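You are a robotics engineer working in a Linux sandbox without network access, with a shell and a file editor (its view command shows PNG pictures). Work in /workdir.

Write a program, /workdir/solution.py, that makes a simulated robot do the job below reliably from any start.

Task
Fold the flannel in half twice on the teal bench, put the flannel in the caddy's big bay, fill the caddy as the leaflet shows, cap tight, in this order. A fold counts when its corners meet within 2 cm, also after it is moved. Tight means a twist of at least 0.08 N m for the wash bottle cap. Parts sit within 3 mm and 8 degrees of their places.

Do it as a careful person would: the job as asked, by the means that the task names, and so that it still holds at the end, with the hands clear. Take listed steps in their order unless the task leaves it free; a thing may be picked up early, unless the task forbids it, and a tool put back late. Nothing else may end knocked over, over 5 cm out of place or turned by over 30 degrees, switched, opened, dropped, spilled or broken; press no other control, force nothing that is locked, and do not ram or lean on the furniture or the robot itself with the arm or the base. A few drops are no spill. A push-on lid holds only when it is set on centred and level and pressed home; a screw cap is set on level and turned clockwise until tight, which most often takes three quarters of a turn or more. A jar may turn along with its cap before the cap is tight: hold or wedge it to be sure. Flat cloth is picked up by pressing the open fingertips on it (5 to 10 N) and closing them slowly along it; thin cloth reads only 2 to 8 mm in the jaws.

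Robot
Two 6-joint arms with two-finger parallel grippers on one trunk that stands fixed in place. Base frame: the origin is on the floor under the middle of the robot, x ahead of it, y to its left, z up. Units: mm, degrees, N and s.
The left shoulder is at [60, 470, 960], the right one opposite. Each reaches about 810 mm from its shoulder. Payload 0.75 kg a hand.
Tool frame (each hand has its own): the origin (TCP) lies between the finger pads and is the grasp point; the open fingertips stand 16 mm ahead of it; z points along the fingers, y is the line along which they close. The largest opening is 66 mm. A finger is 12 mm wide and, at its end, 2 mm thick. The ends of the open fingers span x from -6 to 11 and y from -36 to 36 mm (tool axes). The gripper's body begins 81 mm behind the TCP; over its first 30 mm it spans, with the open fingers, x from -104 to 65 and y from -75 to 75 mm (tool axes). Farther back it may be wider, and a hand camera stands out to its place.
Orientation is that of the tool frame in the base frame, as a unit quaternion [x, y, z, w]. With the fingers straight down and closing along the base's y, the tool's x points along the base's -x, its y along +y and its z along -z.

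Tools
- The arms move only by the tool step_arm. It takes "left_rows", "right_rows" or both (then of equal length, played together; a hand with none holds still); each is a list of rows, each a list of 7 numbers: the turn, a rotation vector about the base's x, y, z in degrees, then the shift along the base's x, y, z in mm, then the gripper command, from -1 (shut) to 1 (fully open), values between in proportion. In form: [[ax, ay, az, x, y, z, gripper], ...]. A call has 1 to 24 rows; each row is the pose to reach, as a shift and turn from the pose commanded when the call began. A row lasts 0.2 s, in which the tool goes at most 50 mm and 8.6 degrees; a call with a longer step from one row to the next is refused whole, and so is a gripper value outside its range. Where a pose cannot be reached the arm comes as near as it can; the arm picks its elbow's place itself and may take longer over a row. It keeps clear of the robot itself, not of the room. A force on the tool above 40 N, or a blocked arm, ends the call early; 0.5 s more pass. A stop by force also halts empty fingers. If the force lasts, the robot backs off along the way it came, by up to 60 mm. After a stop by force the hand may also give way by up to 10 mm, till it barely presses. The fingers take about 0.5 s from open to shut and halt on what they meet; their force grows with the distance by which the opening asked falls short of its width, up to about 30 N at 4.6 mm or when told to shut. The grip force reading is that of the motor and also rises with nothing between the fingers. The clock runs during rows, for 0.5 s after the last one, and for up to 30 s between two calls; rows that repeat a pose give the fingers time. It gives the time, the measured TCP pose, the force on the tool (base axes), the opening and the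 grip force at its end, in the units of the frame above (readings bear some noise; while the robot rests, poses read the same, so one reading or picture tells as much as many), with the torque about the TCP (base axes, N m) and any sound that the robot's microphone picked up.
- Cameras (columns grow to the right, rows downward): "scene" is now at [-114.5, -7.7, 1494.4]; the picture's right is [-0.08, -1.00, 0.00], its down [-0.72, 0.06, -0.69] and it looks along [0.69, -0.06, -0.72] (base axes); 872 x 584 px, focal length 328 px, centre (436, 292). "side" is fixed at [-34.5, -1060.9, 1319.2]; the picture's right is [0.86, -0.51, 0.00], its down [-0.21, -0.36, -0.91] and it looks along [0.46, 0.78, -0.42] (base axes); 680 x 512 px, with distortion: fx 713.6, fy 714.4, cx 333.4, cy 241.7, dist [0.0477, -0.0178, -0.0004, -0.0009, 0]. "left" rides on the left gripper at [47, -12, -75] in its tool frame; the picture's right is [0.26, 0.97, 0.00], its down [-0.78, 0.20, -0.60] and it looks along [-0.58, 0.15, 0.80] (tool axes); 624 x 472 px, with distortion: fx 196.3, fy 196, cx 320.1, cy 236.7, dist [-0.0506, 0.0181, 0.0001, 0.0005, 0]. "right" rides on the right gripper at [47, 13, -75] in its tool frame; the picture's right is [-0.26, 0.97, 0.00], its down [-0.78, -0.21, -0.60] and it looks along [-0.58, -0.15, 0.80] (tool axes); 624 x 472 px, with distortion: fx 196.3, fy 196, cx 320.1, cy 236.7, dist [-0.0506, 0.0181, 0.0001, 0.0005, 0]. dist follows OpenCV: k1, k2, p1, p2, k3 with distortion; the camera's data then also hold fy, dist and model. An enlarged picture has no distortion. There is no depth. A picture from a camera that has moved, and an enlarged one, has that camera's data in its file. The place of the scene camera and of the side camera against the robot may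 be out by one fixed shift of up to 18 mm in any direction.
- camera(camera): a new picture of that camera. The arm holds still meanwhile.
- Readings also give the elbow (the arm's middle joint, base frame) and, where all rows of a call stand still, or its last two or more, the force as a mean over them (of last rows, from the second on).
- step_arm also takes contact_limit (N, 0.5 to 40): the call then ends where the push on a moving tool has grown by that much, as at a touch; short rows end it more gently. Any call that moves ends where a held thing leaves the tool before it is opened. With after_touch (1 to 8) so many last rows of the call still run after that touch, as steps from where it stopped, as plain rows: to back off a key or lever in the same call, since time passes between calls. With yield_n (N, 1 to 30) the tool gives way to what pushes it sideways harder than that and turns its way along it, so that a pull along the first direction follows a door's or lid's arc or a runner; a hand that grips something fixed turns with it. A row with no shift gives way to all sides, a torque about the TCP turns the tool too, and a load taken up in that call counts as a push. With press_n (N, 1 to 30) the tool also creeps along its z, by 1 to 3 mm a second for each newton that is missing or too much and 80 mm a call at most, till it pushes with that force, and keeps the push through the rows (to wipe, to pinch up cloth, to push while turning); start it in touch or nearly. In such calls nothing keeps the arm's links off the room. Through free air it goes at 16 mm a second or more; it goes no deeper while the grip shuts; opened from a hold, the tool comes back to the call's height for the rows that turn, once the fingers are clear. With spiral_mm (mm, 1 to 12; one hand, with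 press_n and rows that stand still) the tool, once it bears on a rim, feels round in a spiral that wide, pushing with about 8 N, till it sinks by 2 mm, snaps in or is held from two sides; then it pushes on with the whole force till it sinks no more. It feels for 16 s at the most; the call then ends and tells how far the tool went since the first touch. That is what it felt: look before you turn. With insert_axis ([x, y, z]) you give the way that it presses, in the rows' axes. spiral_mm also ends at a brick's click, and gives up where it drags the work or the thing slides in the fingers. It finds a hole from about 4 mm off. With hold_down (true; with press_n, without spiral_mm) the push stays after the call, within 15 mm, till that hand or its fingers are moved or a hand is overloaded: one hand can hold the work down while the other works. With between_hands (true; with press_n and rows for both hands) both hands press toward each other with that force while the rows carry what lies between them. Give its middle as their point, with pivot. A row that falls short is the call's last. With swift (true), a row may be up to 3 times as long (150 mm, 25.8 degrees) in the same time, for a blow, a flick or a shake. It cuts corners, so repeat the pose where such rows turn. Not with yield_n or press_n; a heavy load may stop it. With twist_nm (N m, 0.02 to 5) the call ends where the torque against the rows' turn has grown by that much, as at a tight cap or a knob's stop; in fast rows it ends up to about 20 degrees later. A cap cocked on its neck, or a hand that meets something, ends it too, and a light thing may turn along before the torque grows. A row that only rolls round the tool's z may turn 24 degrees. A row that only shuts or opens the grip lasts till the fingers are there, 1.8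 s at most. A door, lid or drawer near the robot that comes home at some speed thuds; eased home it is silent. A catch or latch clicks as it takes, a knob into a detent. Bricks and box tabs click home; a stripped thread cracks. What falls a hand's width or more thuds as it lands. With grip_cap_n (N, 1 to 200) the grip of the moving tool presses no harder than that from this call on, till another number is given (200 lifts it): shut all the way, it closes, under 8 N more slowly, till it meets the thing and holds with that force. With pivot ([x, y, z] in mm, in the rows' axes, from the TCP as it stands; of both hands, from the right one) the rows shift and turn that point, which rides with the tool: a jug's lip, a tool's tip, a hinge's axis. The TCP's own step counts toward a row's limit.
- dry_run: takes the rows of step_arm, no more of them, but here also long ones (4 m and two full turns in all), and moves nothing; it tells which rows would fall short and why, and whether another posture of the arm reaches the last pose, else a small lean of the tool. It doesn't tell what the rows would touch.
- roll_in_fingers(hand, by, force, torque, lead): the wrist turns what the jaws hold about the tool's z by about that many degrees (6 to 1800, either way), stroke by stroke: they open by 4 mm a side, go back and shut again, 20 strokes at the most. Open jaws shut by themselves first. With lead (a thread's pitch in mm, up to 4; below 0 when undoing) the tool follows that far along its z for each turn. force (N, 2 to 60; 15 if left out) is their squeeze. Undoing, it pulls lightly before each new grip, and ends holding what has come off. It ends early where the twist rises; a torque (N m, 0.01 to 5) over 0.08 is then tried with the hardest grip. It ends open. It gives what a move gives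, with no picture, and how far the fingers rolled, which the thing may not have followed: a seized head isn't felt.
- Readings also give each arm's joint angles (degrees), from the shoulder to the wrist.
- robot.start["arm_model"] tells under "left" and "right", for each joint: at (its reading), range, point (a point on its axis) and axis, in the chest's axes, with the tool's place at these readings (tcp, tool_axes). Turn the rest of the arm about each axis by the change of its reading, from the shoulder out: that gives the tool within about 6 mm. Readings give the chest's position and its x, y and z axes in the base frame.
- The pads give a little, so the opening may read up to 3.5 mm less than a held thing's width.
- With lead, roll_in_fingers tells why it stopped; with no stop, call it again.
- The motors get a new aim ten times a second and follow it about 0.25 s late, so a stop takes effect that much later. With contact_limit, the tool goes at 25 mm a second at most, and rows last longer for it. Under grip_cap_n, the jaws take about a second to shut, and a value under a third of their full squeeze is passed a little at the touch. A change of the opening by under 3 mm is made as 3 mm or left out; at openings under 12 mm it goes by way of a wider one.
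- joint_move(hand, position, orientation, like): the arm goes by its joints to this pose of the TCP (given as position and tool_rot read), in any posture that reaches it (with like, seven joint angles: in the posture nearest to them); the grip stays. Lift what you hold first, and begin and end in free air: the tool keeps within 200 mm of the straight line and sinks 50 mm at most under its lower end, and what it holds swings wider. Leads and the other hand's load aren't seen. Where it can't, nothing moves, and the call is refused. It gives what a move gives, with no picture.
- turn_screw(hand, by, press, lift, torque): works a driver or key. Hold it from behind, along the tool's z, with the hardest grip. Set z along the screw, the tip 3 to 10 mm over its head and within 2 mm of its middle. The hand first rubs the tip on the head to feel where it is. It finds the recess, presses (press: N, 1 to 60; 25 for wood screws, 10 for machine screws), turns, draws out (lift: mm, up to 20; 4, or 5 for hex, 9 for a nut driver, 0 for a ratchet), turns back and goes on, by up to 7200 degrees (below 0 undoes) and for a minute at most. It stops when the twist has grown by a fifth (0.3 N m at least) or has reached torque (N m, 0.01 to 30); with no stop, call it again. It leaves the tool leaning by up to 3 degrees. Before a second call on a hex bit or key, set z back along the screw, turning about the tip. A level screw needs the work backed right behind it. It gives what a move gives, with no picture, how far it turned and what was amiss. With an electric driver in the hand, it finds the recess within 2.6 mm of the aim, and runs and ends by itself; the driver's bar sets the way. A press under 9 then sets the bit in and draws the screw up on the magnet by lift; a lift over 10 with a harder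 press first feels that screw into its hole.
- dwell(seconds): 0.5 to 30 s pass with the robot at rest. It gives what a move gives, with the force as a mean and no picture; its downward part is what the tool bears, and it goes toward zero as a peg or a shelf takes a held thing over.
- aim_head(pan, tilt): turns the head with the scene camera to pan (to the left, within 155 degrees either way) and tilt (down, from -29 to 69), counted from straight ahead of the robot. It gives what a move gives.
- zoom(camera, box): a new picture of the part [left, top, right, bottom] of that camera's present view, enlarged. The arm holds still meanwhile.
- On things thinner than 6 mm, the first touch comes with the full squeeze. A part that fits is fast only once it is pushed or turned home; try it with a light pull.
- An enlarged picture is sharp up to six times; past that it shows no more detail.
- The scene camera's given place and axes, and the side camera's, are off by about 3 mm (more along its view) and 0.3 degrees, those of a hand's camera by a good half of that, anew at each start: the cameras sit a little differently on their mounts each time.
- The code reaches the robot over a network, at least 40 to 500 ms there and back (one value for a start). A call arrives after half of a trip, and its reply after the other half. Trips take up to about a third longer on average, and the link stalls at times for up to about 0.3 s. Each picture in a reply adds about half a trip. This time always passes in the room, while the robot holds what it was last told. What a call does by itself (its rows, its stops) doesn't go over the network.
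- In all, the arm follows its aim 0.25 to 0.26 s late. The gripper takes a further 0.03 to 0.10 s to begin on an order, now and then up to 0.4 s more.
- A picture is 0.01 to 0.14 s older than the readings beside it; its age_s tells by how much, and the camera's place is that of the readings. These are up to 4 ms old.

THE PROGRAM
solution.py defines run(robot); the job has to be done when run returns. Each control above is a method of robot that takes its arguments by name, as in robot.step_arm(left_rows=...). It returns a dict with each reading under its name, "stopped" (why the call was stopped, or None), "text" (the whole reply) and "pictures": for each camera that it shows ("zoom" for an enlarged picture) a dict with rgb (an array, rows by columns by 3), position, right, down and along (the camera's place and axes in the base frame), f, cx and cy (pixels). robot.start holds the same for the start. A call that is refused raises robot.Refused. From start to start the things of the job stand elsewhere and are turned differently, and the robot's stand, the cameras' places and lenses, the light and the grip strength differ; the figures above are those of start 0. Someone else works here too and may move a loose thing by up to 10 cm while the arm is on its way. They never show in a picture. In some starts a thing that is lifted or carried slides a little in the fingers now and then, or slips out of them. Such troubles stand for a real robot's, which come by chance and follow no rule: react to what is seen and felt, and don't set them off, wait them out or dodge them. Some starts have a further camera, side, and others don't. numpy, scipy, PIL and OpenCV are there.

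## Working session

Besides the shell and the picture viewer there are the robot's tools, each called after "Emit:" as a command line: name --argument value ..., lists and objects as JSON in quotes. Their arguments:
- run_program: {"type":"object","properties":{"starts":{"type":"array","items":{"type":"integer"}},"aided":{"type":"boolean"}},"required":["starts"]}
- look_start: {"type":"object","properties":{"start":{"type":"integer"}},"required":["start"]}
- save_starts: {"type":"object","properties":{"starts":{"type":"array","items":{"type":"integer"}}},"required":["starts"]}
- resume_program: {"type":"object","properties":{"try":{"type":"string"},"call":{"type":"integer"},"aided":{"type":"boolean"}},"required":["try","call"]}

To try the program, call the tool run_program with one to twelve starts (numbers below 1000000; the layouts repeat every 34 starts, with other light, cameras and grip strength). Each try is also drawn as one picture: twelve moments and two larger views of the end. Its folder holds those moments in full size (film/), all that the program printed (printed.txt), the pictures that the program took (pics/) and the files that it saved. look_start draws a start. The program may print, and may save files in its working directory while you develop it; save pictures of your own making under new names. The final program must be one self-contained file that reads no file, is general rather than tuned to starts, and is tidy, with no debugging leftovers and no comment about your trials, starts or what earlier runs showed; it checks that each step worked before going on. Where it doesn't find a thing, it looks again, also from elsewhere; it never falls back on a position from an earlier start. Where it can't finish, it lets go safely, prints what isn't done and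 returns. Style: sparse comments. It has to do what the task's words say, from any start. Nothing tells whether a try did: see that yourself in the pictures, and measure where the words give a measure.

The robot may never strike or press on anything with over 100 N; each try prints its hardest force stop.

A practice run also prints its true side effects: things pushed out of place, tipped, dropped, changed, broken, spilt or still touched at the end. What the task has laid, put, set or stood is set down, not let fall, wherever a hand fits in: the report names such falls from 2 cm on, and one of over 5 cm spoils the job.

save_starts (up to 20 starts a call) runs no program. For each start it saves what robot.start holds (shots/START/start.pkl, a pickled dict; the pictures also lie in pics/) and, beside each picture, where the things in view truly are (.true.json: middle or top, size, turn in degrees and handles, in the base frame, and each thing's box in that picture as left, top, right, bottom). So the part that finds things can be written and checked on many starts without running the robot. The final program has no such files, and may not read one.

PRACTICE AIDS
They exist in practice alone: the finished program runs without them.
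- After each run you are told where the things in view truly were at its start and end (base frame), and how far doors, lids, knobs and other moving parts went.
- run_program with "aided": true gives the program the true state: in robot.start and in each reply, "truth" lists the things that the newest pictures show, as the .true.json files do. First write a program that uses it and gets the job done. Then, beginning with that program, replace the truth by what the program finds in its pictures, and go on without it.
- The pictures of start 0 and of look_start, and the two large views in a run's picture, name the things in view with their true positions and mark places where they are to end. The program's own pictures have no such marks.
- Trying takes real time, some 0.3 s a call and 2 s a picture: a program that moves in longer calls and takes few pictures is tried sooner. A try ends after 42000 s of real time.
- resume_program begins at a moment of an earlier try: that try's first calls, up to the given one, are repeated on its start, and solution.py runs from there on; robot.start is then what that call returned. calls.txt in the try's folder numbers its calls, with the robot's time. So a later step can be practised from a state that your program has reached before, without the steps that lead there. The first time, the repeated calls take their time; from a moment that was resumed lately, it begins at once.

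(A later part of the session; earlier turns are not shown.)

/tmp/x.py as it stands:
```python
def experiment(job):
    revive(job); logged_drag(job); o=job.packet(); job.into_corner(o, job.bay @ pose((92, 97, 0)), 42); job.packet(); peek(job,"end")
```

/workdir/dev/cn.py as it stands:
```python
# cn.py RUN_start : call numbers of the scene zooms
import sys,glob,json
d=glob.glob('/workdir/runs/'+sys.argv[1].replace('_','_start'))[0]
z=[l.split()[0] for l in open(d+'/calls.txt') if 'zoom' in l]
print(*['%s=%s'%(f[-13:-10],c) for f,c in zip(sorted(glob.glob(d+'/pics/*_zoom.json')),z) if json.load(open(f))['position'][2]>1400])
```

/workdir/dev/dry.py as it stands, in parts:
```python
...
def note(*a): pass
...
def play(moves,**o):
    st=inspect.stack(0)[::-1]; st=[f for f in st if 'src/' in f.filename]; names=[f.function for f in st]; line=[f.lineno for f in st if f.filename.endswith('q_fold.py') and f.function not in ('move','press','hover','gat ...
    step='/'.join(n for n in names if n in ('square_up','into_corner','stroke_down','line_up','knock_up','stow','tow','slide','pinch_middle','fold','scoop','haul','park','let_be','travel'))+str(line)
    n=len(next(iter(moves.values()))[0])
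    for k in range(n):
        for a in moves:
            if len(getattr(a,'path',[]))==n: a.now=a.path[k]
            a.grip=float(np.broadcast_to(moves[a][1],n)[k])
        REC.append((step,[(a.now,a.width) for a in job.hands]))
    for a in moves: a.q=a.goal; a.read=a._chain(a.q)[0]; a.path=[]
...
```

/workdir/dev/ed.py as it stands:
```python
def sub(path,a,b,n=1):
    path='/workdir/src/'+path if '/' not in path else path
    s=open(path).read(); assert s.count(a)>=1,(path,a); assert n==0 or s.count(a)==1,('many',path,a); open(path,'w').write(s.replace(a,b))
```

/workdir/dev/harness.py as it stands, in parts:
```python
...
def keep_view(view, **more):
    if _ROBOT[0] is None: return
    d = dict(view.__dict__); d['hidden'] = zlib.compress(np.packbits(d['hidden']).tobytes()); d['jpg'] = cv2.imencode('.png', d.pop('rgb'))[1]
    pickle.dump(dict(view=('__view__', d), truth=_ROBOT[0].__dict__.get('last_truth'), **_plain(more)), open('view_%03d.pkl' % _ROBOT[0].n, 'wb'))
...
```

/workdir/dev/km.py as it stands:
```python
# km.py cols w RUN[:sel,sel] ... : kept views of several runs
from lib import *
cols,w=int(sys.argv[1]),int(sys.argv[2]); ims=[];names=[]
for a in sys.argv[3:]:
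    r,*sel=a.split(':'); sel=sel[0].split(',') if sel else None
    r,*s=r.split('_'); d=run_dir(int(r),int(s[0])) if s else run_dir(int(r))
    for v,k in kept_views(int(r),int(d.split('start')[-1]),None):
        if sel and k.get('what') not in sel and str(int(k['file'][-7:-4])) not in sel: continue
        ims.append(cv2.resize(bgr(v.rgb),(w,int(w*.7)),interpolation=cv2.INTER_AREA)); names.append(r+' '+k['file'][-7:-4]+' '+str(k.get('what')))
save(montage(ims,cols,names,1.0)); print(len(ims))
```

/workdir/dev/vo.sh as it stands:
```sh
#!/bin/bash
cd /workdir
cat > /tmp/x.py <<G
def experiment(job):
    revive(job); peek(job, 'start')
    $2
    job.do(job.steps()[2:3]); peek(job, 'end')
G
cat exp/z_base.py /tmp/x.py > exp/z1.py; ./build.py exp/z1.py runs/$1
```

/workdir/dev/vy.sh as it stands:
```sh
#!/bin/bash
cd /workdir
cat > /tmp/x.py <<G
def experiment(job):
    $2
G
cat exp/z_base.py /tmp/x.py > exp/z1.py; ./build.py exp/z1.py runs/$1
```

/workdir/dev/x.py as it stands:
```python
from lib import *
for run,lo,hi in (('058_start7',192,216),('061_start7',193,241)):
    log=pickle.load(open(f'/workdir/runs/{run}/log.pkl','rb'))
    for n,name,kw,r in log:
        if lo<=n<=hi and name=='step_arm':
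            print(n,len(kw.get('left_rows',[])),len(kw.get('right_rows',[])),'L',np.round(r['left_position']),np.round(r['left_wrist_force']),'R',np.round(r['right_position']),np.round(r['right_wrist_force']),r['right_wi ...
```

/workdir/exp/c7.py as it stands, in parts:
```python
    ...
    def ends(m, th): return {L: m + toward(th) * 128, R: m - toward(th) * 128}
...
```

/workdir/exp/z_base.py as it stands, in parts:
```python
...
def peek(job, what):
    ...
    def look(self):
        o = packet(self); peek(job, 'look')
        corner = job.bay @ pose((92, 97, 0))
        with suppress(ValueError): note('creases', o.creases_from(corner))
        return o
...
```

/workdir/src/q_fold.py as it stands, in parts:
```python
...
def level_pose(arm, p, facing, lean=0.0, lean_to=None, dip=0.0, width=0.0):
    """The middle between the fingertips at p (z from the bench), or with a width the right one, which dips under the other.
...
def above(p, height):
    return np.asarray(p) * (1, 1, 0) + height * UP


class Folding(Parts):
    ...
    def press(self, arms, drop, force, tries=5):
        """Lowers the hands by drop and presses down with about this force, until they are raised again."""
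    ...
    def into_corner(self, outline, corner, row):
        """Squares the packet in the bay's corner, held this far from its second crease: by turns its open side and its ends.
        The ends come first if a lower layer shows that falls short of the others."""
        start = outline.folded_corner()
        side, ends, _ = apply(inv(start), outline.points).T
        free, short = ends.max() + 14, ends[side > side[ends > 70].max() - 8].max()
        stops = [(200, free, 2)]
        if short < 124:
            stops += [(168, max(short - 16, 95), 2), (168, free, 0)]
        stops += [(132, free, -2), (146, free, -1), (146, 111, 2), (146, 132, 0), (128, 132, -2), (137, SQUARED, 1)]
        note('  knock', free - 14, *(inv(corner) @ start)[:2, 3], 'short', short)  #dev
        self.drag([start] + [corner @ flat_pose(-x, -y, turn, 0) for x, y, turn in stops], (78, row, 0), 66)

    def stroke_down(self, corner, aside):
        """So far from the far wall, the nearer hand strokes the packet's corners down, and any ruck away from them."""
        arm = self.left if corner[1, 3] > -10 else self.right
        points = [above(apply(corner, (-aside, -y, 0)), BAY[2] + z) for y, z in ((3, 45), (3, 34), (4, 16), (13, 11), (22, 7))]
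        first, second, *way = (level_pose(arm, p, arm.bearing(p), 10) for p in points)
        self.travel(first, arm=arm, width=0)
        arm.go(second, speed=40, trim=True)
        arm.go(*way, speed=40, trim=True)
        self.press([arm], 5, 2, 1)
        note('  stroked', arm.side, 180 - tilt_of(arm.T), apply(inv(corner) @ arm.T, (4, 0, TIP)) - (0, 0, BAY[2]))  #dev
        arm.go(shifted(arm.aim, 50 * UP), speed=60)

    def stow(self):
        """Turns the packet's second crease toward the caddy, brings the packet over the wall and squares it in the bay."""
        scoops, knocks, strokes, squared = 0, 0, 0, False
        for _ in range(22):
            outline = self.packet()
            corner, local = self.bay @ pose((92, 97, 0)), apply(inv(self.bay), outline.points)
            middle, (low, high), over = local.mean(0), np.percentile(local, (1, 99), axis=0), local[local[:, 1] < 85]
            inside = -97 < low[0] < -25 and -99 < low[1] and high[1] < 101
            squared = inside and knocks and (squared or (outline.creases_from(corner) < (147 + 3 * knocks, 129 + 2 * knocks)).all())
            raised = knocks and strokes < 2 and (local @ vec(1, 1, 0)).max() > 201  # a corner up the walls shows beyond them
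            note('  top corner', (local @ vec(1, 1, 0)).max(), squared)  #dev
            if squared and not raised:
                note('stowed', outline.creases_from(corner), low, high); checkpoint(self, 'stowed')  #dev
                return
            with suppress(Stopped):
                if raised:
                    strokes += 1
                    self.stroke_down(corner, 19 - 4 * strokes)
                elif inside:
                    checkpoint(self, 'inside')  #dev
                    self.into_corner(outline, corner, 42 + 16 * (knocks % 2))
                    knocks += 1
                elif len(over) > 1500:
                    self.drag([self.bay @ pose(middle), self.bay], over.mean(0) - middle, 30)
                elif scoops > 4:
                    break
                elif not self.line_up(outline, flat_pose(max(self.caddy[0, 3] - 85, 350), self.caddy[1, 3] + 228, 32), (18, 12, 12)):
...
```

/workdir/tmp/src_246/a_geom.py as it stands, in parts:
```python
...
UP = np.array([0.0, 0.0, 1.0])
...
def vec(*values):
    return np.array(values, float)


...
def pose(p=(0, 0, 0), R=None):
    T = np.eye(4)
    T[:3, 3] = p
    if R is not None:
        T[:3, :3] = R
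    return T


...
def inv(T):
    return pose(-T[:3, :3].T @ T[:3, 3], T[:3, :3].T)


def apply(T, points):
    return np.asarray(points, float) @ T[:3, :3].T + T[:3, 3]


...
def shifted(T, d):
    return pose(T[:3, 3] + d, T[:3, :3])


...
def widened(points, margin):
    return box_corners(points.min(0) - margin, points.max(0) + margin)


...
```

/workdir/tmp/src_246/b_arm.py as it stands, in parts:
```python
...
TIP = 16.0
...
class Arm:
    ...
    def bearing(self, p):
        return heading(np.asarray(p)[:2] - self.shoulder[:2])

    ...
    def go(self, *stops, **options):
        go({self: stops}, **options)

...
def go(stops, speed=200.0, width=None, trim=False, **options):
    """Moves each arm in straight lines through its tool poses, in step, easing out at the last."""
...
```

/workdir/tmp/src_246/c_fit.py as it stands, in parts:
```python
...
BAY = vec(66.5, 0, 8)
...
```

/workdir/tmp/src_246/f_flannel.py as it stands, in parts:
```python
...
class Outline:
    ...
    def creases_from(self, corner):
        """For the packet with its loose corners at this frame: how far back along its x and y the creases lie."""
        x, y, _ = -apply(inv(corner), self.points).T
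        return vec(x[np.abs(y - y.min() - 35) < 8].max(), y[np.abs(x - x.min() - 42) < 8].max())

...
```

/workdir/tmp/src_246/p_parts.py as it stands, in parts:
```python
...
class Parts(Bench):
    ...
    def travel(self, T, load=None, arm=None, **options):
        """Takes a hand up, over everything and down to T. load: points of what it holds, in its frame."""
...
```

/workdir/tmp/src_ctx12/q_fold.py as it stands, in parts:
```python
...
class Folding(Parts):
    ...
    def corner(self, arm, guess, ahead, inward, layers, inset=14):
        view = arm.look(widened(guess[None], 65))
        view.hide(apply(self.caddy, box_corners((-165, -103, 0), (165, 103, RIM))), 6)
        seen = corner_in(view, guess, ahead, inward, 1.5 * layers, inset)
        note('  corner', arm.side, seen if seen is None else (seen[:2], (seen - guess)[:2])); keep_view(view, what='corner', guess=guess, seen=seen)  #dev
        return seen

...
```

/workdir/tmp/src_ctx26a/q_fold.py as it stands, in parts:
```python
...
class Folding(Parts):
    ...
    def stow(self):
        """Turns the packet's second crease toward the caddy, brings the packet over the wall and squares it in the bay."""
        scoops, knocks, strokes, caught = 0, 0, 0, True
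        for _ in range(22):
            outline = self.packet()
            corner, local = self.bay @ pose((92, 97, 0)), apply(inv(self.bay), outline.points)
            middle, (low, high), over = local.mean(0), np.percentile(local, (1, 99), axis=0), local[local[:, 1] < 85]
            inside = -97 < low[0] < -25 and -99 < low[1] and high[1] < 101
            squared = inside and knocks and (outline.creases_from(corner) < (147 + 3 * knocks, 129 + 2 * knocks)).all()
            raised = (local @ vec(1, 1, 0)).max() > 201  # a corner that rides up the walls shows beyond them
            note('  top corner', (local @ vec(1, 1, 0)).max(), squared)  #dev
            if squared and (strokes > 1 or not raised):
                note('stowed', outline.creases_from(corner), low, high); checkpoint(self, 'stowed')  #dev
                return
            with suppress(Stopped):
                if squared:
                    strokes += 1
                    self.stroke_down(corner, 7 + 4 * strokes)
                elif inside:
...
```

View /workdir/tmp/a.png

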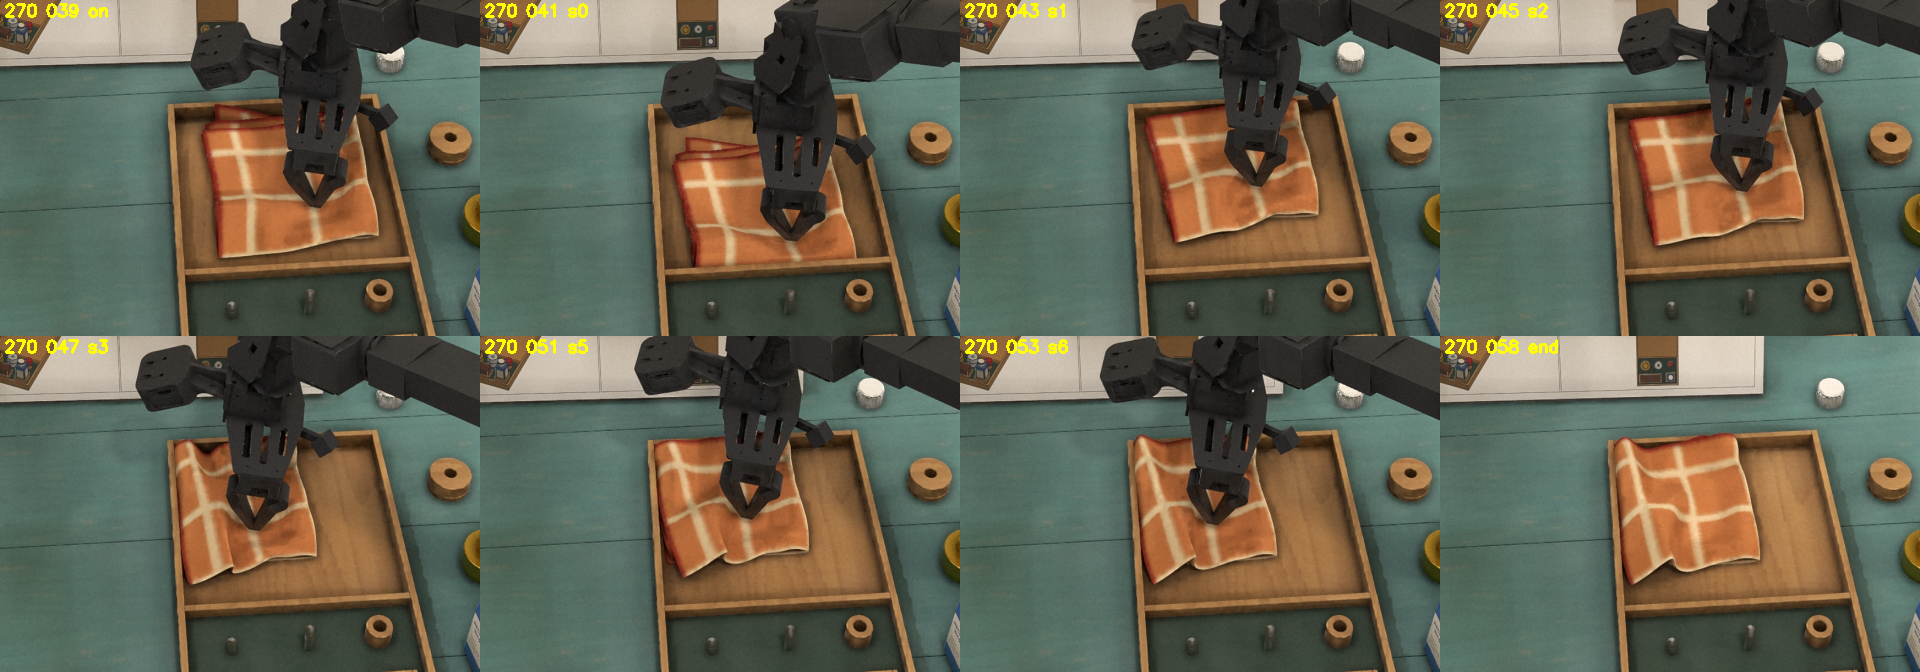

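```bash
cd /workdir/dev; cat > /tmp/e.py <<'E'
from ed import sub
s=open('/workdir/src/q_fold.py').read()
a=s.index('    def stroke_down'); b=s.index('    def stow')
open('/workdir/src/q_fold.py','w').write(s[:a]+s[b:])
sub('q_fold.py','''        """Squares the packet in the bay's corner, held this far from its second crease: by turns its open side and its ends.
        The ends come first if a lower layer shows that falls short of the others."""''',
'''        """Draws the packet clear of the bay's corner, held this far from its second crease, and squares it there:
        by turns its open side and its ends. The ends come first if a lower layer shows that falls short of the others."""''')
sub('q_fold.py','free, short = ends.max() + 14, ends[','free, short = max(ends.max() + 14, 160), ends[')
sub('q_fold.py','stops = [(200, free, 2)]\n        if short < 124:','stops = [(196, free, 2)]\n        if short < min(124, ends.max() - 10):')
sub('q_fold.py','''        scoops, knocks, strokes, squared = 0, 0, 0, False
''','''        scoops, knocks = 0, 0
''')
sub('q_fold.py','''            squared = inside and knocks and (squared or (outline.creases_from(corner) < (147 + 3 * knocks, 129 + 2 * knocks)).all())
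            raised = knocks and strokes < 2 and (local @ vec(1, 1, 0)).max() > 201  # a corner up the walls shows beyond them
''','''            squared = inside and knocks and (outline.creases_from(corner) < (147 + 3 * knocks, 129 + 2 * knocks)).all()
            raised = (local @ vec(1, 1, 0)).max() > 199 + 4 * knocks  # a corner up the walls shows beyond them
''')
sub('q_fold.py','''                if raised:
                    strokes += 1
                    self.stroke_down(corner, 19 - 4 * strokes)
                elif inside:''','''                if inside:''')
E
python3 - < /tmp/e.py; cd ..; ls runs/210_start1042/*.pkl runs/251_start1084/ck* | grep ck_; grep -n CHECKP runs/210_start1042/notes.txt runs/251_start1084/notes.txt; head -3 runs/211_start1042/calls.txt runs/243_start1057/calls.txt runs/242_start1067/calls.txt; sed -n 1,83p dev/harness.py
```

```text
runs/210_start1042/ck_beside.pkl
runs/210_start1042/ck_inside.pkl
runs/210_start1042/ck_stowed.pkl
runs/251_start1084/ck_beside.pkl
runs/251_start1084/ck_inside.pkl
runs/251_start1084/ck_squared.pkl
runs/251_start1084/ck_stowed.pkl
runs/251_start1084/ck_turned.pkl
runs/210_start1042/notes.txt:10:[59 553s] CHECKPOINT beside
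runs/210_start1042/notes.txt:20:[75 590s] CHECKPOINT inside
runs/210_start1042/notes.txt:31:[96 633s] CHECKPOINT stowed
runs/251_start1084/notes.txt:12:[54 282s] CHECKPOINT turned
runs/251_start1084/notes.txt:22:[74 332s] CHECKPOINT squared
runs/251_start1084/notes.txt:39:[109 416s] CHECKPOINT beside
runs/251_start1084/notes.txt:50:[127 452s] CHECKPOINT inside
runs/251_start1084/notes.txt:71:[159 520s] CHECKPOINT stowed
==> runs/211_start1042/calls.txt <==
1 0.9 s joint_move
2 3.9 s step_arm
3 4.8 s joint_move

==> runs/243_start1057/calls.txt <==
1 0.8 s joint_move
2 4.1 s step_arm
3 5.0 s joint_move

==> runs/242_start1067/calls.txt <==
1 0.9 s joint_move
2 4.2 s step_arm
3 5.1 s joint_move
# ---- dev harness (never in the final file)
import pickle, time, base64, zlib, traceback
np.set_printoptions(linewidth=200, suppress=True, precision=2)
_NOTES = []
class Logged:
    def __init__(s, robot, first=0):
        s._r = robot; s.n = first; s.start = robot.start; s.Refused = robot.Refused; s.log = [(first, 'start', {}, s._slim(robot.start))]
        s.truth = {}; s._truth(robot.start); s.clock = robot.start.get('clock', 0)
    def _truth(s, r):
        t = r.get('truth')
        if t: s.last_truth = t
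    def _slim(s, r):
        r = dict(r); r['pictures'] = {k: {a: b for a, b in p.items() if a != 'rgb'} for k, p in (r.get('pictures') or {}).items()}
        return r
    def __getattr__(s, name):
        f = getattr(s._r, name)
        def call(**kw):
            r = f(**kw); s.n += 1; s.log.append((s.n, name, kw, s._slim(r))); s._truth(r); s.clock = r.get('clock', s.clock)
            if r.get('stopped'): note('STOP', r['stopped'])
            if 'heard' in r.get('text', ''): note('SOUND', [l for l in r['text'].split('\n') if 'heard' in l])
            return r
        return call
_ROBOT = [None]
def note(*a):
    r = _ROBOT[0]
    line = ('[%d %.0fs] ' % (r.n, r.clock) if r else '') + ' '.join(('%.2f' % x) if isinstance(x, float) else str(x) for x in a)
    _NOTES.append(line)
    if r is None: print(line)
    else:
        with open('notes.txt', 'a') as f: f.write(line + '\n')
KEPT = ('Part', 'Solid', 'Pattern')
def _plain(o):
    if isinstance(o, View): return ('__view__', {k: v for k, v in o.__dict__.items() if k not in ('rgb', 'hidden')})
    if type(o).__name__ in KEPT: return ('__obj__', type(o).__name__, _plain(o.__dict__))
    if isinstance(o, dict): return {k: _plain(v) for k, v in o.items() if k not in ('robot', 'pictures', 'dev_at')}
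    if type(o) in (list, tuple): return type(o)(_plain(v) for v in o)
    if type(o).__name__ == 'Arm': return ('__arm__', o.side)
    return o
def checkpoint(job, name):
    if _ROBOT[0] is None: return
    st = dict(call=job.robot.n, job=_plain(job.__dict__), left=_plain(job.left.__dict__), right=_plain(job.right.__dict__))
    name += '+' * sum(('CHECKPOINT ' + name) == l.split('] ', 1)[-1].rstrip('+') for l in _NOTES)
    pickle.dump(st, open('ck_%s.pkl' % name, 'wb')); note('CHECKPOINT', name)
def restore(robot, st):
    job = Job.__new__(Job); arms = {side: Arm.__new__(Arm) for side in ('left', 'right')}
    def back(o):
        if type(o) is tuple and len(o) > 1 and isinstance(o[0], str):
            if o[0] == '__arm__': return arms[o[1]]
            if o[0] == '__view__':
                v = View.__new__(View); v.__dict__.update(o[1]); v.hidden = np.zeros(v.size[::-1].astype(int), bool); return v
            if o[0] == '__obj__':
                c = globals()[o[1]]; v = c.__new__(c); v.__dict__.update(back(o[2])); return v
        if isinstance(o, dict): return {k: back(v) for k, v in o.items()}
        if type(o) in (list, tuple): return type(o)(back(v) for v in o)
        return o
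    for side, a in arms.items(): a.adrift = False; a.push = 0.0; a.__dict__.update(back(st[side])); a.robot = robot; a.limits[2, 0] = 19 * DEG
    job.__dict__.update(back(st['job'])); job.robot = robot
    job.__dict__.setdefault('area', job.caddy[:3, 3].copy())
    if isinstance(job.leaflet, Solid): job.leaflet = inv(job.leaflet.back) @ pose((-87, 0, 0))
    job.__dict__.setdefault('load', None)
    job.__dict__.setdefault('parts', [Part(name) for name in KINDS for _ in range(2 if name == 'adapter' else 1)])
    job.__dict__.setdefault('pattern', None); job.hands = job.left, job.right
    for p in job.parts: p.__dict__.setdefault('upset', False)
    return job
def keep(name, **things):
    pickle.dump(_plain(things), open('%s.pkl' % name, 'wb'))
def keep_view(view, **more):
    if _ROBOT[0] is None: return
    d = dict(view.__dict__); d['hidden'] = zlib.compress(np.packbits(d['hidden']).tobytes()); d['jpg'] = cv2.imencode('.png', d.pop('rgb'))[1]
    pickle.dump(dict(view=('__view__', d), truth=_ROBOT[0].__dict__.get('last_truth'), **_plain(more)), open('view_%03d.pkl' % _ROBOT[0].n, 'wb'))
def true_thing(robot, name):
    return [t for t in robot.__dict__.get('last_truth', []) if t['name'] == name]
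def run(robot):
    st = pickle.loads(zlib.decompress(base64.b64decode(STATE))) if STATE else None
    robot = Logged(robot, st['call'] if st else 0); _ROBOT[0] = robot; t0 = time.time()
    try:
        experiment(restore(robot, st) if st else Job(robot))
    except Exception:
        note(traceback.format_exc()); print(traceback.format_exc()[-150:])
    note('END wall', time.time() - t0, 'cpu', time.process_time())
    pickle.dump(robot.log, open('log.pkl', 'wb'))
def tip_height(arm):
    return min(apply(arm.T, (x, y * arm.width / 2, TIP))[2] for x in (-2, 10) for y in (-1, 1)) - BENCH
```

```bash
cd /workdir/dev; python3 cn.py 236_1071; python3 cn.py 231_1057; python3 cn.py 236_1067; cd ..; dev/vo.sh 210_start1042/ck_stowed.pkl 'peeking(job)'
```

```text
008=7 040=32 061=47 086=66 104=80 137=108 138=109 158=126 179=144 180=145 200=163 221=182 238=197 248=206 249=207
008=7 040=32 061=47 089=68 107=83 135=106 136=107 157=125 180=145 181=146 201=164 222=183 238=198 248=207 249=208
008=7 041=33 057=44 082=64 092=72 108=84 136=108 137=109 157=126 177=144 178=145 199=163 219=181 234=195 245=205 246=206
resume at call 96
2426 lines
```

Emit:
resume_program --try "210_start1042" --call 96 --aided true

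```text
start 1042: the program ran to its end; ended at 505 s after 164 calls; force stops 1, the hardest at 54 N; side effects: none; picture: runs/271_start1042/film.png
truly, at the start (base frame, mm): flannel middle [457.0, 353.0, 741.0], its own corners [[275.0, 479.0, 741.0], [329.0, 183.0, 741.0], [629.0, 231.0, 741.0], [575.0, 528.0, 743.0]], 100% lying open; teal bench top [570.0, 130.0, 740.0], turned -90.0 degrees; caddy's big bay top [501.0, -20.0, 748.0], turned -90.0 degrees; velvet record brush middle [435.0, -164.0, 758.0], turned -8.0 degrees; record wash bottle middle [445.0, -243.0, 780.0], turned -81.0 degrees; record weight middle [620.0, -204.0, 758.0], turned 111.0 degrees; spindle adapter middle [417.0, -315.0, 749.0], turned 29.0 degrees; spindle adapter middle [609.0, -391.0, 749.0], turned 157.0 degrees; stylus brush middle [498.0, -343.0, 760.0], turned 39.0 degrees; wash bottle cap middle [339.0, -261.0, 749.0], turned 100.0 degrees; brush stand middle [545.0, -185.0, 749.0], turned 180.0 degrees; record care caddy middle [435.0, -20.0, 761.0], turned -90.0 degrees
truly, at the end (base frame, mm): flannel middle [531.0, 15.0, 761.0], its own corners [[593.0, 74.0, 776.0], [467.0, 73.0, 766.0], [450.0, 75.0, 765.0], [593.0, 75.0, 749.0]], 26% lying open; teal bench top [570.0, 130.0, 740.0], turned -90.0 degrees; caddy's big bay top [502.0, -21.0, 748.0], turned -90.0 degrees; velvet record brush middle [435.0, -164.0, 758.0], turned -8.0 degrees; record wash bottle middle [445.0, -243.0, 780.0], turned -81.0 degrees; record weight middle [620.0, -204.0, 758.0], turned 111.0 degrees; spindle adapter middle [417.0, -315.0, 749.0], turned 29.0 degrees; spindle adapter middle [609.0, -391.0, 749.0], turned 157.0 degrees; stylus brush middle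 [498.0, -343.0, 760.0], turned 39.0 degrees; wash bottle cap middle [339.0, -261.0, 749.0], turned 100.0 degrees
```

```bash
cd /workdir; tail -2 runs/210_start1042/calls.txt; grep -E 'PEEK|knock|creases|top corner' runs/271_*/notes.txt | cut -c1-160
```

```text
292 633.3 s zoom
293 633.9 s zoom
[99 200s] PEEK start [[-331, 335, -6], [-319, 332, -7], [-325, 30, -7], [-330, 33, -7]] top 6.00 max 305
[105 214s] PEEK look [[-331, 335, -6], [-319, 332, -7], [-325, 30, -7], [-330, 33, -7]] top 6.00 max 305
[105 214s] creases [334.34 -25.91]
[105 214s]   top corner 330.55 False
[125 259s] PEEK look [[-192, 285, -5], [-182, 278, -7], [-363, 90, -7], [-364, 96, -6]] top 29.00 max 261
[125 259s] creases [ 212.6  -145.03]
[125 259s]   top corner 325.32 False
[148 302s] PEEK look [[-146, 267, -5], [-144, 255, -7], [-408, 124, -25], [-409, 129, -23]] top 6.00 max 299
[148 302s] creases [ 221.48 -106.06]
[148 302s]   top corner 294.67 False
[167 336s] PEEK look [[-69, 66, -7], [-58, 65, -7], [-184, -17, 6], [-171, -24, 15]] top 26.00 max 151
[167 336s] creases [110.37  83.28]
[167 336s]   top corner 211.23 False
[179 356s] PEEK look [[-80, 39, 21], [-69, 37, 17], [-184, -45, 7], [-175, -56, 20]] top 32.00 max 142
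[179 356s] creases [115.81  97.15]
[179 356s]   top corner 169.90 False
[191 375s] PEEK look [[-78, 21, 39], [-67, 21, 33], [-184, -47, 9], [-178, -58, 22]] top 39.00 max 137
[191 375s] creases [133.87 109.13]
[191 375s]   top corner 170.11 False
[202 393s] PEEK look [[-74, 14, 41], [-63, 16, 32], [-184, -48, 7], [-177, -58, 19]] top 41.00 max 139
[202 393s] creases [135.89 113.13]
[202 393s]   top corner 168.09 False
[212 411s] PEEK look [[-72, 12, 41], [-61, 15, 33], [-184, -48, 7], [-177, -58, 19]] top 41.00 max 141
[212 411s] creases [136.93 114.11]
[212 411s]   top corner 169.06 False
[222 428s] PEEK look [[-71, 12, 41], [-61, 15, 33], [-184, -48, 7], [-177, -58, 18]] top 41.00 max 141
[222 428s] creases [136.89 114.12]
[222 428s]   top corner 170.10 False
[233 446s] PEEK look [[-70, 9, 39], [-60, 12, 31], [-184, -48, 7], [-177, -59, 18]] top 39.00 max 140
[233 446s] creases [139.92 117.12]
[233 446s]   top corner 165.06 0
[233 446s]   knock 146 -131.38 -182.90 short 131.55
[248 478s] PEEK look [[0, -1, 25], [-1, -1, 1], [-154, -3, 1], [-143, -12, 7]] top 28.00 max 156
[248 478s] creases [163.92 133.05]
[248 478s]   top corner 201.03 False
[248 478s]   knock 146 -161.73 -137.65 short 135.96
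[259 503s] PEEK look [[-1, -2, 28], [-1, -1, 1], [-144, -1, 17], [-127, -3, 18]] top 44.00 max 144
[259 503s] creases [148.94 113.09]
[259 503s]   top corner 200.99 True
[260 503s] PEEK end [[-1, -2, 28], [-1, -1, 1], [-144, -1, 17], [-127, -3, 18]] top 44.00 max 144
```

Emit:
resume_program --try "210_start1042" --call 292 --aided true

```text
start 1042: the program ran to its end; ended at 783 s after 78 calls; force stops 0; side effects: none; picture: runs/272_start1042/film.png
truly, at the start (base frame, mm): flannel middle [457.0, 353.0, 741.0], its own corners [[275.0, 479.0, 741.0], [329.0, 183.0, 741.0], [629.0, 231.0, 741.0], [575.0, 528.0, 743.0]], 100% lying open; teal bench top [570.0, 130.0, 740.0], turned -90.0 degrees; caddy's big bay top [501.0, -20.0, 748.0], turned -90.0 degrees; velvet record brush middle [435.0, -164.0, 758.0], turned -8.0 degrees; record wash bottle middle [445.0, -243.0, 780.0], turned -81.0 degrees; record weight middle [620.0, -204.0, 758.0], turned 111.0 degrees; spindle adapter middle [417.0, -315.0, 749.0], turned 29.0 degrees; spindle adapter middle [609.0, -391.0, 749.0], turned 157.0 degrees; stylus brush middle [498.0, -343.0, 760.0], turned 39.0 degrees; wash bottle cap middle [339.0, -261.0, 749.0], turned 100.0 degrees; brush stand middle [545.0, -185.0, 749.0], turned 180.0 degrees; record care caddy middle [435.0, -20.0, 761.0], turned -90.0 degrees
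truly, at the end (base frame, mm): flannel middle [528.0, 20.0, 755.0], its own corners [[593.0, 77.0, 749.0], [594.0, 91.0, 769.0], [593.0, 84.0, 749.0], [593.0, 78.0, 751.0]], 23% lying open; teal bench top [570.0, 130.0, 740.0], turned -90.0 degrees; caddy's big bay top [504.0, -14.0, 748.0], turned -89.0 degrees; velvet record brush middle [435.0, -164.0, 758.0], turned -8.0 degrees; record wash bottle middle [445.0, -243.0, 780.0], turned -81.0 degrees; record weight middle [620.0, -204.0, 758.0], turned 111.0 degrees; spindle adapter middle [417.0, -315.0, 749.0], turned 29.0 degrees; spindle adapter middle [609.0, -391.0, 749.0], turned 157.0 degrees; stylus brush middle [498.0, -343.0, 760.0], turned 39.0 degrees; wash bottle cap middle [339.0, -261.0, 749.0], turned 100.0 degrees
```

```bash
cd /workdir; grep -E 'PEEK|knock|creases|top corner' runs/272_*/notes.txt | cut -c1-160; dev/vo.sh 247_start1087/ck_cal.pkl 'peeking(job)'
```

```text
[99 635s] PEEK start [[-3, -1, 1], [-5, -1, 4], [-4, 1, 1], [-2, -1, 27]] top 33.00 max 26
[101 635s] PEEK look [[-3, -1, 1], [-5, -1, 4], [-4, 1, 1], [-2, -1, 27]] top 33.00 max 26
[101 635s] creases [142.43 124.57]
[101 635s]   top corner 208.70 0
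[101 635s]   knock 146 -142.83 -126.48 short 129.67
[115 664s] PEEK look [[-3, -1, 1], [-3, -1, 4], [-3, 1, 1], [-2, 3, 25]] top 28.00 max 24
[115 664s] creases [140.39 122.73]
[115 664s]   top corner 209.80 True
[115 664s]   knock 146 -138.99 -127.99 short 131.45
[127 691s] PEEK look [[-3, -1, 1], [-5, -1, 4], [-6, 1, 1], [-3, 12, 20]] top 31.00 max 23
[127 691s] creases [140.43 121.62]
[127 691s]   top corner 212.16 False
[137 710s] PEEK look [[-23, -31, 1], [-27, -31, 3], [-27, -14, 1], [-24, -20, 6]] top 27.00 max 17
[137 710s] creases [167.83 156.96]
[137 710s]   top corner 146.17 False
[137 710s]   knock 146 -173.20 -150.81 short 138.71
[148 734s] PEEK look [[-3, -1, 1], [-3, 0, 4], [-5, 1, 1], [-3, 9, 24]] top 27.00 max 25
[148 734s] creases [138.5  121.67]
[148 734s]   top corner 213.01 False
[161 756s] PEEK look [[-24, -32, 1], [-27, -32, 3], [-29, -14, 1], [-26, -19, 6]] top 28.00 max 19
[161 756s] creases [166.55 158.18]
[161 756s]   top corner 145.26 False
[161 756s]   knock 146 -163.80 -160.65 short 139.13
[173 782s] PEEK look [[-3, -6, 1], [-3, -5, 3], [-3, 1, 1], [-2, 8, 21]] top 27.00 max 24
[173 782s] creases [137.45 125.57]
[173 782s]   top corner 208.97 True
[174 782s] PEEK end [[-3, -6, 1], [-3, -5, 3], [-3, 1, 1], [-2, 8, 21]] top 27.00 max 24
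resume at call 31
2426 lines
```

Emit:
resume_program --try "246_start1087" --call 244 --aided true

```text
start 1087: the program ran to its end; ended at 564 s after 20 calls; force stops 0; side effects: none; picture: runs/273_start1087/film.png
truly, at the start (base frame, mm): flannel middle [458.0, 272.0, 741.0], its own corners [[298.0, 426.0, 741.0], [304.0, 124.0, 741.0], [608.0, 124.0, 741.0], [602.0, 426.0, 743.0]], 100% lying open; teal bench top [570.0, 130.0, 740.0], turned -90.0 degrees; caddy's big bay top [501.0, -20.0, 748.0], turned -90.0 degrees; velvet record brush middle [648.0, -177.0, 758.0], turned -85.0 degrees; record wash bottle middle [312.0, -208.0, 780.0], turned -135.0 degrees; record weight middle [326.0, -303.0, 758.0], turned 83.0 degrees; spindle adapter middle [425.0, -211.0, 749.0], turned 179.0 degrees; spindle adapter middle [617.0, -344.0, 749.0], turned 86.0 degrees; stylus brush middle [510.0, -267.0, 760.0], turned -5.0 degrees; wash bottle cap middle [409.0, -330.0, 749.0], turned -178.0 degrees; brush stand middle [545.0, -185.0, 749.0], turned 180.0 degrees; record care caddy middle [435.0, -20.0, 761.0], turned -90.0 degrees
truly, at the end (base frame, mm): flannel middle [524.0, 21.0, 756.0], its own corners [[593.0, 55.0, 749.0], [588.0, 77.0, 749.0], [593.0, 75.0, 749.0], [592.0, 73.0, 749.0]], 23% lying open; teal bench top [570.0, 130.0, 740.0], turned -90.0 degrees; caddy's big bay top [502.0, -20.0, 748.0], turned -90.0 degrees; velvet record brush middle [648.0, -177.0, 758.0], turned -85.0 degrees; record wash bottle middle [312.0, -208.0, 780.0], turned -135.0 degrees; record weight middle [326.0, -303.0, 758.0], turned 83.0 degrees; spindle adapter middle [425.0, -211.0, 749.0], turned 179.0 degrees; spindle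 adapter middle [617.0, -344.0, 749.0], turned 86.0 degrees; stylus brush middle [510.0, -267.0, 760.0], turned -5.0 degrees; wash bottle cap middle [409.0, -330.0, 749.0], turned -178.0 degrees; brush stand middle [545.0, -185.0, 749.0], turned 180.0 degrees
```

```bash
cd /workdir; grep -E 'PEEK|knock|creases|top corner' runs/273_*/notes.txt | cut -c1-160
```

```text
[34 533s] PEEK start [[-1, -9, 14], [-15, -5, 1], [-10, -2, 1], [-13, 0, 1]] top 30.00 max 20
[36 533s] PEEK look [[-1, -9, 14], [-15, -5, 1], [-10, -2, 1], [-13, 0, 1]] top 30.00 max 20
[36 533s] creases [144.02 114.91]
[36 533s]   top corner 190.06 0
[36 533s]   knock 146 -137.96 -120.18 short 105.89
[50 563s] PEEK look [[-1, -22, 1], [-2, -4, 1], [-1, -2, 1], [-6, 0, 1]] top 30.00 max 23
[50 563s] creases [142.71 112.34]
[50 563s]   top corner 197.98 True
[51 563s] PEEK end [[-1, -22, 1], [-2, -4, 1], [-1, -2, 1], [-6, 0, 1]] top 30.00 max 23
```

```bash
cd /workdir; cat >> exp/z_base.py <<'E'
def stroke(job, aside, way=((3, 45), (3, 34), (4, 16), (13, 11), (22, 7)), press=True):
    self = job; corner = job.bay @ pose((92, 97, 0))
    arm = self.left if corner[1, 3] > -10 else self.right
    points = [above(apply(corner, (-aside, -y, 0)), BAY[2] + z) for y, z in way]
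    first, second, *way = (level_pose(arm, p, arm.bearing(p), 10) for p in points)
    self.travel(first, arm=arm, width=0)
    arm.go(second, speed=40, trim=True); peek(job, 'over')
    for T in way:
        arm.go(T, speed=40, trim=True); note('tip', apply(inv(corner) @ arm.T, (4, 0, TIP)) - (0, 0, BAY[2])); peek(job, 'way')
    if press: self.press([arm], 5, 2, 1); peek(job, 'pressed')
    arm.go(shifted(arm.aim, 50 * UP), speed=60); peek(job, 'up')
    keep_view(arm.look(widened(corner[None, :3, 3] + vec(-10, -10, 20), 35)), what='hand')
E
dev/vy.sh 210_start1042/ck_stowed.pkl 'revive(job); job.packet(); stroke(job, 15); stroke(job, 11)'
```

```text
resume at call 96
2436 lines
```

Emit:
resume_program --try "210_start1042" --call 292 --aided true

```text
start 1042: the program ran to its end; ended at 660 s after 31 calls; force stops 0; side effects: none; picture: runs/274_start1042/film.png
truly, at the start (base frame, mm): flannel middle [457.0, 353.0, 741.0], its own corners [[275.0, 479.0, 741.0], [329.0, 183.0, 741.0], [629.0, 231.0, 741.0], [575.0, 528.0, 743.0]], 100% lying open; teal bench top [570.0, 130.0, 740.0], turned -90.0 degrees; caddy's big bay top [501.0, -20.0, 748.0], turned -90.0 degrees; velvet record brush middle [435.0, -164.0, 758.0], turned -8.0 degrees; record wash bottle middle [445.0, -243.0, 780.0], turned -81.0 degrees; record weight middle [620.0, -204.0, 758.0], turned 111.0 degrees; spindle adapter middle [417.0, -315.0, 749.0], turned 29.0 degrees; spindle adapter middle [609.0, -391.0, 749.0], turned 157.0 degrees; stylus brush middle [498.0, -343.0, 760.0], turned 39.0 degrees; wash bottle cap middle [339.0, -261.0, 749.0], turned 100.0 degrees; brush stand middle [545.0, -185.0, 749.0], turned 180.0 degrees; record care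 caddy middle [435.0, -20.0, 761.0], turned -90.0 degrees
truly, at the end (base frame, mm): flannel middle [527.0, 20.0, 756.0], its own corners [[593.0, 82.0, 749.0], [593.0, 80.0, 762.0], [592.0, 84.0, 749.0], [590.0, 82.0, 751.0]], 22% lying open; teal bench top [570.0, 130.0, 740.0], turned -90.0 degrees; caddy's big bay top [504.0, -14.0, 748.0], turned -89.0 degrees; velvet record brush middle [435.0, -164.0, 758.0], turned -8.0 degrees; record wash bottle middle [445.0, -243.0, 780.0], turned -81.0 degrees; record weight middle [620.0, -204.0, 758.0], turned 111.0 degrees; spindle adapter middle [417.0, -315.0, 749.0], turned 29.0 degrees; spindle adapter middle [609.0, -391.0, 749.0], turned 157.0 degrees; stylus brush middle [498.0, -343.0, 760.0], turned 39.0 degrees; wash bottle cap middle [339.0, -261.0, 749.0], turned 100.0 degrees; leaflet middle [773.0, 115.0, 873.0], turned -85.0 degrees; record care caddy middle [437.0, -16.0, 761.0], turned -89.0 degrees; brush stand middle [545.0, -185.0, 749.0], turned 180.0 degrees
```

```bash
cd /workdir; grep -E 'PEEK|tip' runs/274_*/notes.txt | cut -c1-160; cd dev; python3 km.py 4 480 274:over,way,pressed,up,hand
```

```text
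[102 642s] PEEK over [[-3, -1, 1], [-5, -1, 4], [-4, 1, 1], [-2, -1, 27]] top 33.00 max 26
[103 643s] tip [-16.78  -3.82  17.82]
[104 643s] PEEK way [[-3, -1, 1], [-4, -1, 4], [-3, 1, 1], [-2, -1, 25]] top 33.00 max 24
[105 644s] tip [-15.85 -14.83  12.47]
[106 644s] PEEK way [[-3, -1, 1], [-5, -1, 4], [-4, 1, 1], [-2, -1, 26]] top 33.00 max 25
[107 646s] tip [-12.25 -21.05   9.29]
[108 646s] PEEK way [[-3, -1, 1], [-4, -1, 4], [-3, 1, 1], [-2, -1, 26]] top 33.00 max 25
[110 647s] PEEK pressed [[-3, -1, 1], [-4, -1, 2], [-3, 1, 1], [-3, 3, 18]] top 33.00 max 17
[112 649s] PEEK up [[-3, -1, 1], [-5, -1, 3], [-4, 1, 1], [-3, 3, 20]] top 32.00 max 19
[116 653s] PEEK over [[-3, -1, 1], [-5, -1, 3], [-4, 1, 1], [-3, 3, 20]] top 32.00 max 19
[117 654s] tip [-11.61  -3.77  18.52]
[118 654s] PEEK way [[-3, -1, 1], [-5, -1, 2], [-4, 1, 1], [-3, 3, 19]] top 32.00 max 18
[119 656s] tip [-13.46 -13.9   10.05]
[120 656s] PEEK way [[-3, -1, 1], [-5, -1, 3], [-4, 1, 1], [-4, -4, 13]] top 32.00 max 13
[121 657s] tip [-10.02 -20.86   9.07]
[122 657s] PEEK way [[-3, -1, 1], [-5, -1, 3], [-4, 1, 1], [-3, -4, 13]] top 32.00 max 13
[124 658s] PEEK pressed [[-3, -1, 1], [-5, -1, 2], [-4, 1, 1], [-3, -4, 10]] top 32.00 max 10
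[126 660s] PEEK up [[-3, -1, 1], [-6, -1, 3], [-4, 1, 1], [-3, -3, 14]] top 31.00 max 14
14
```

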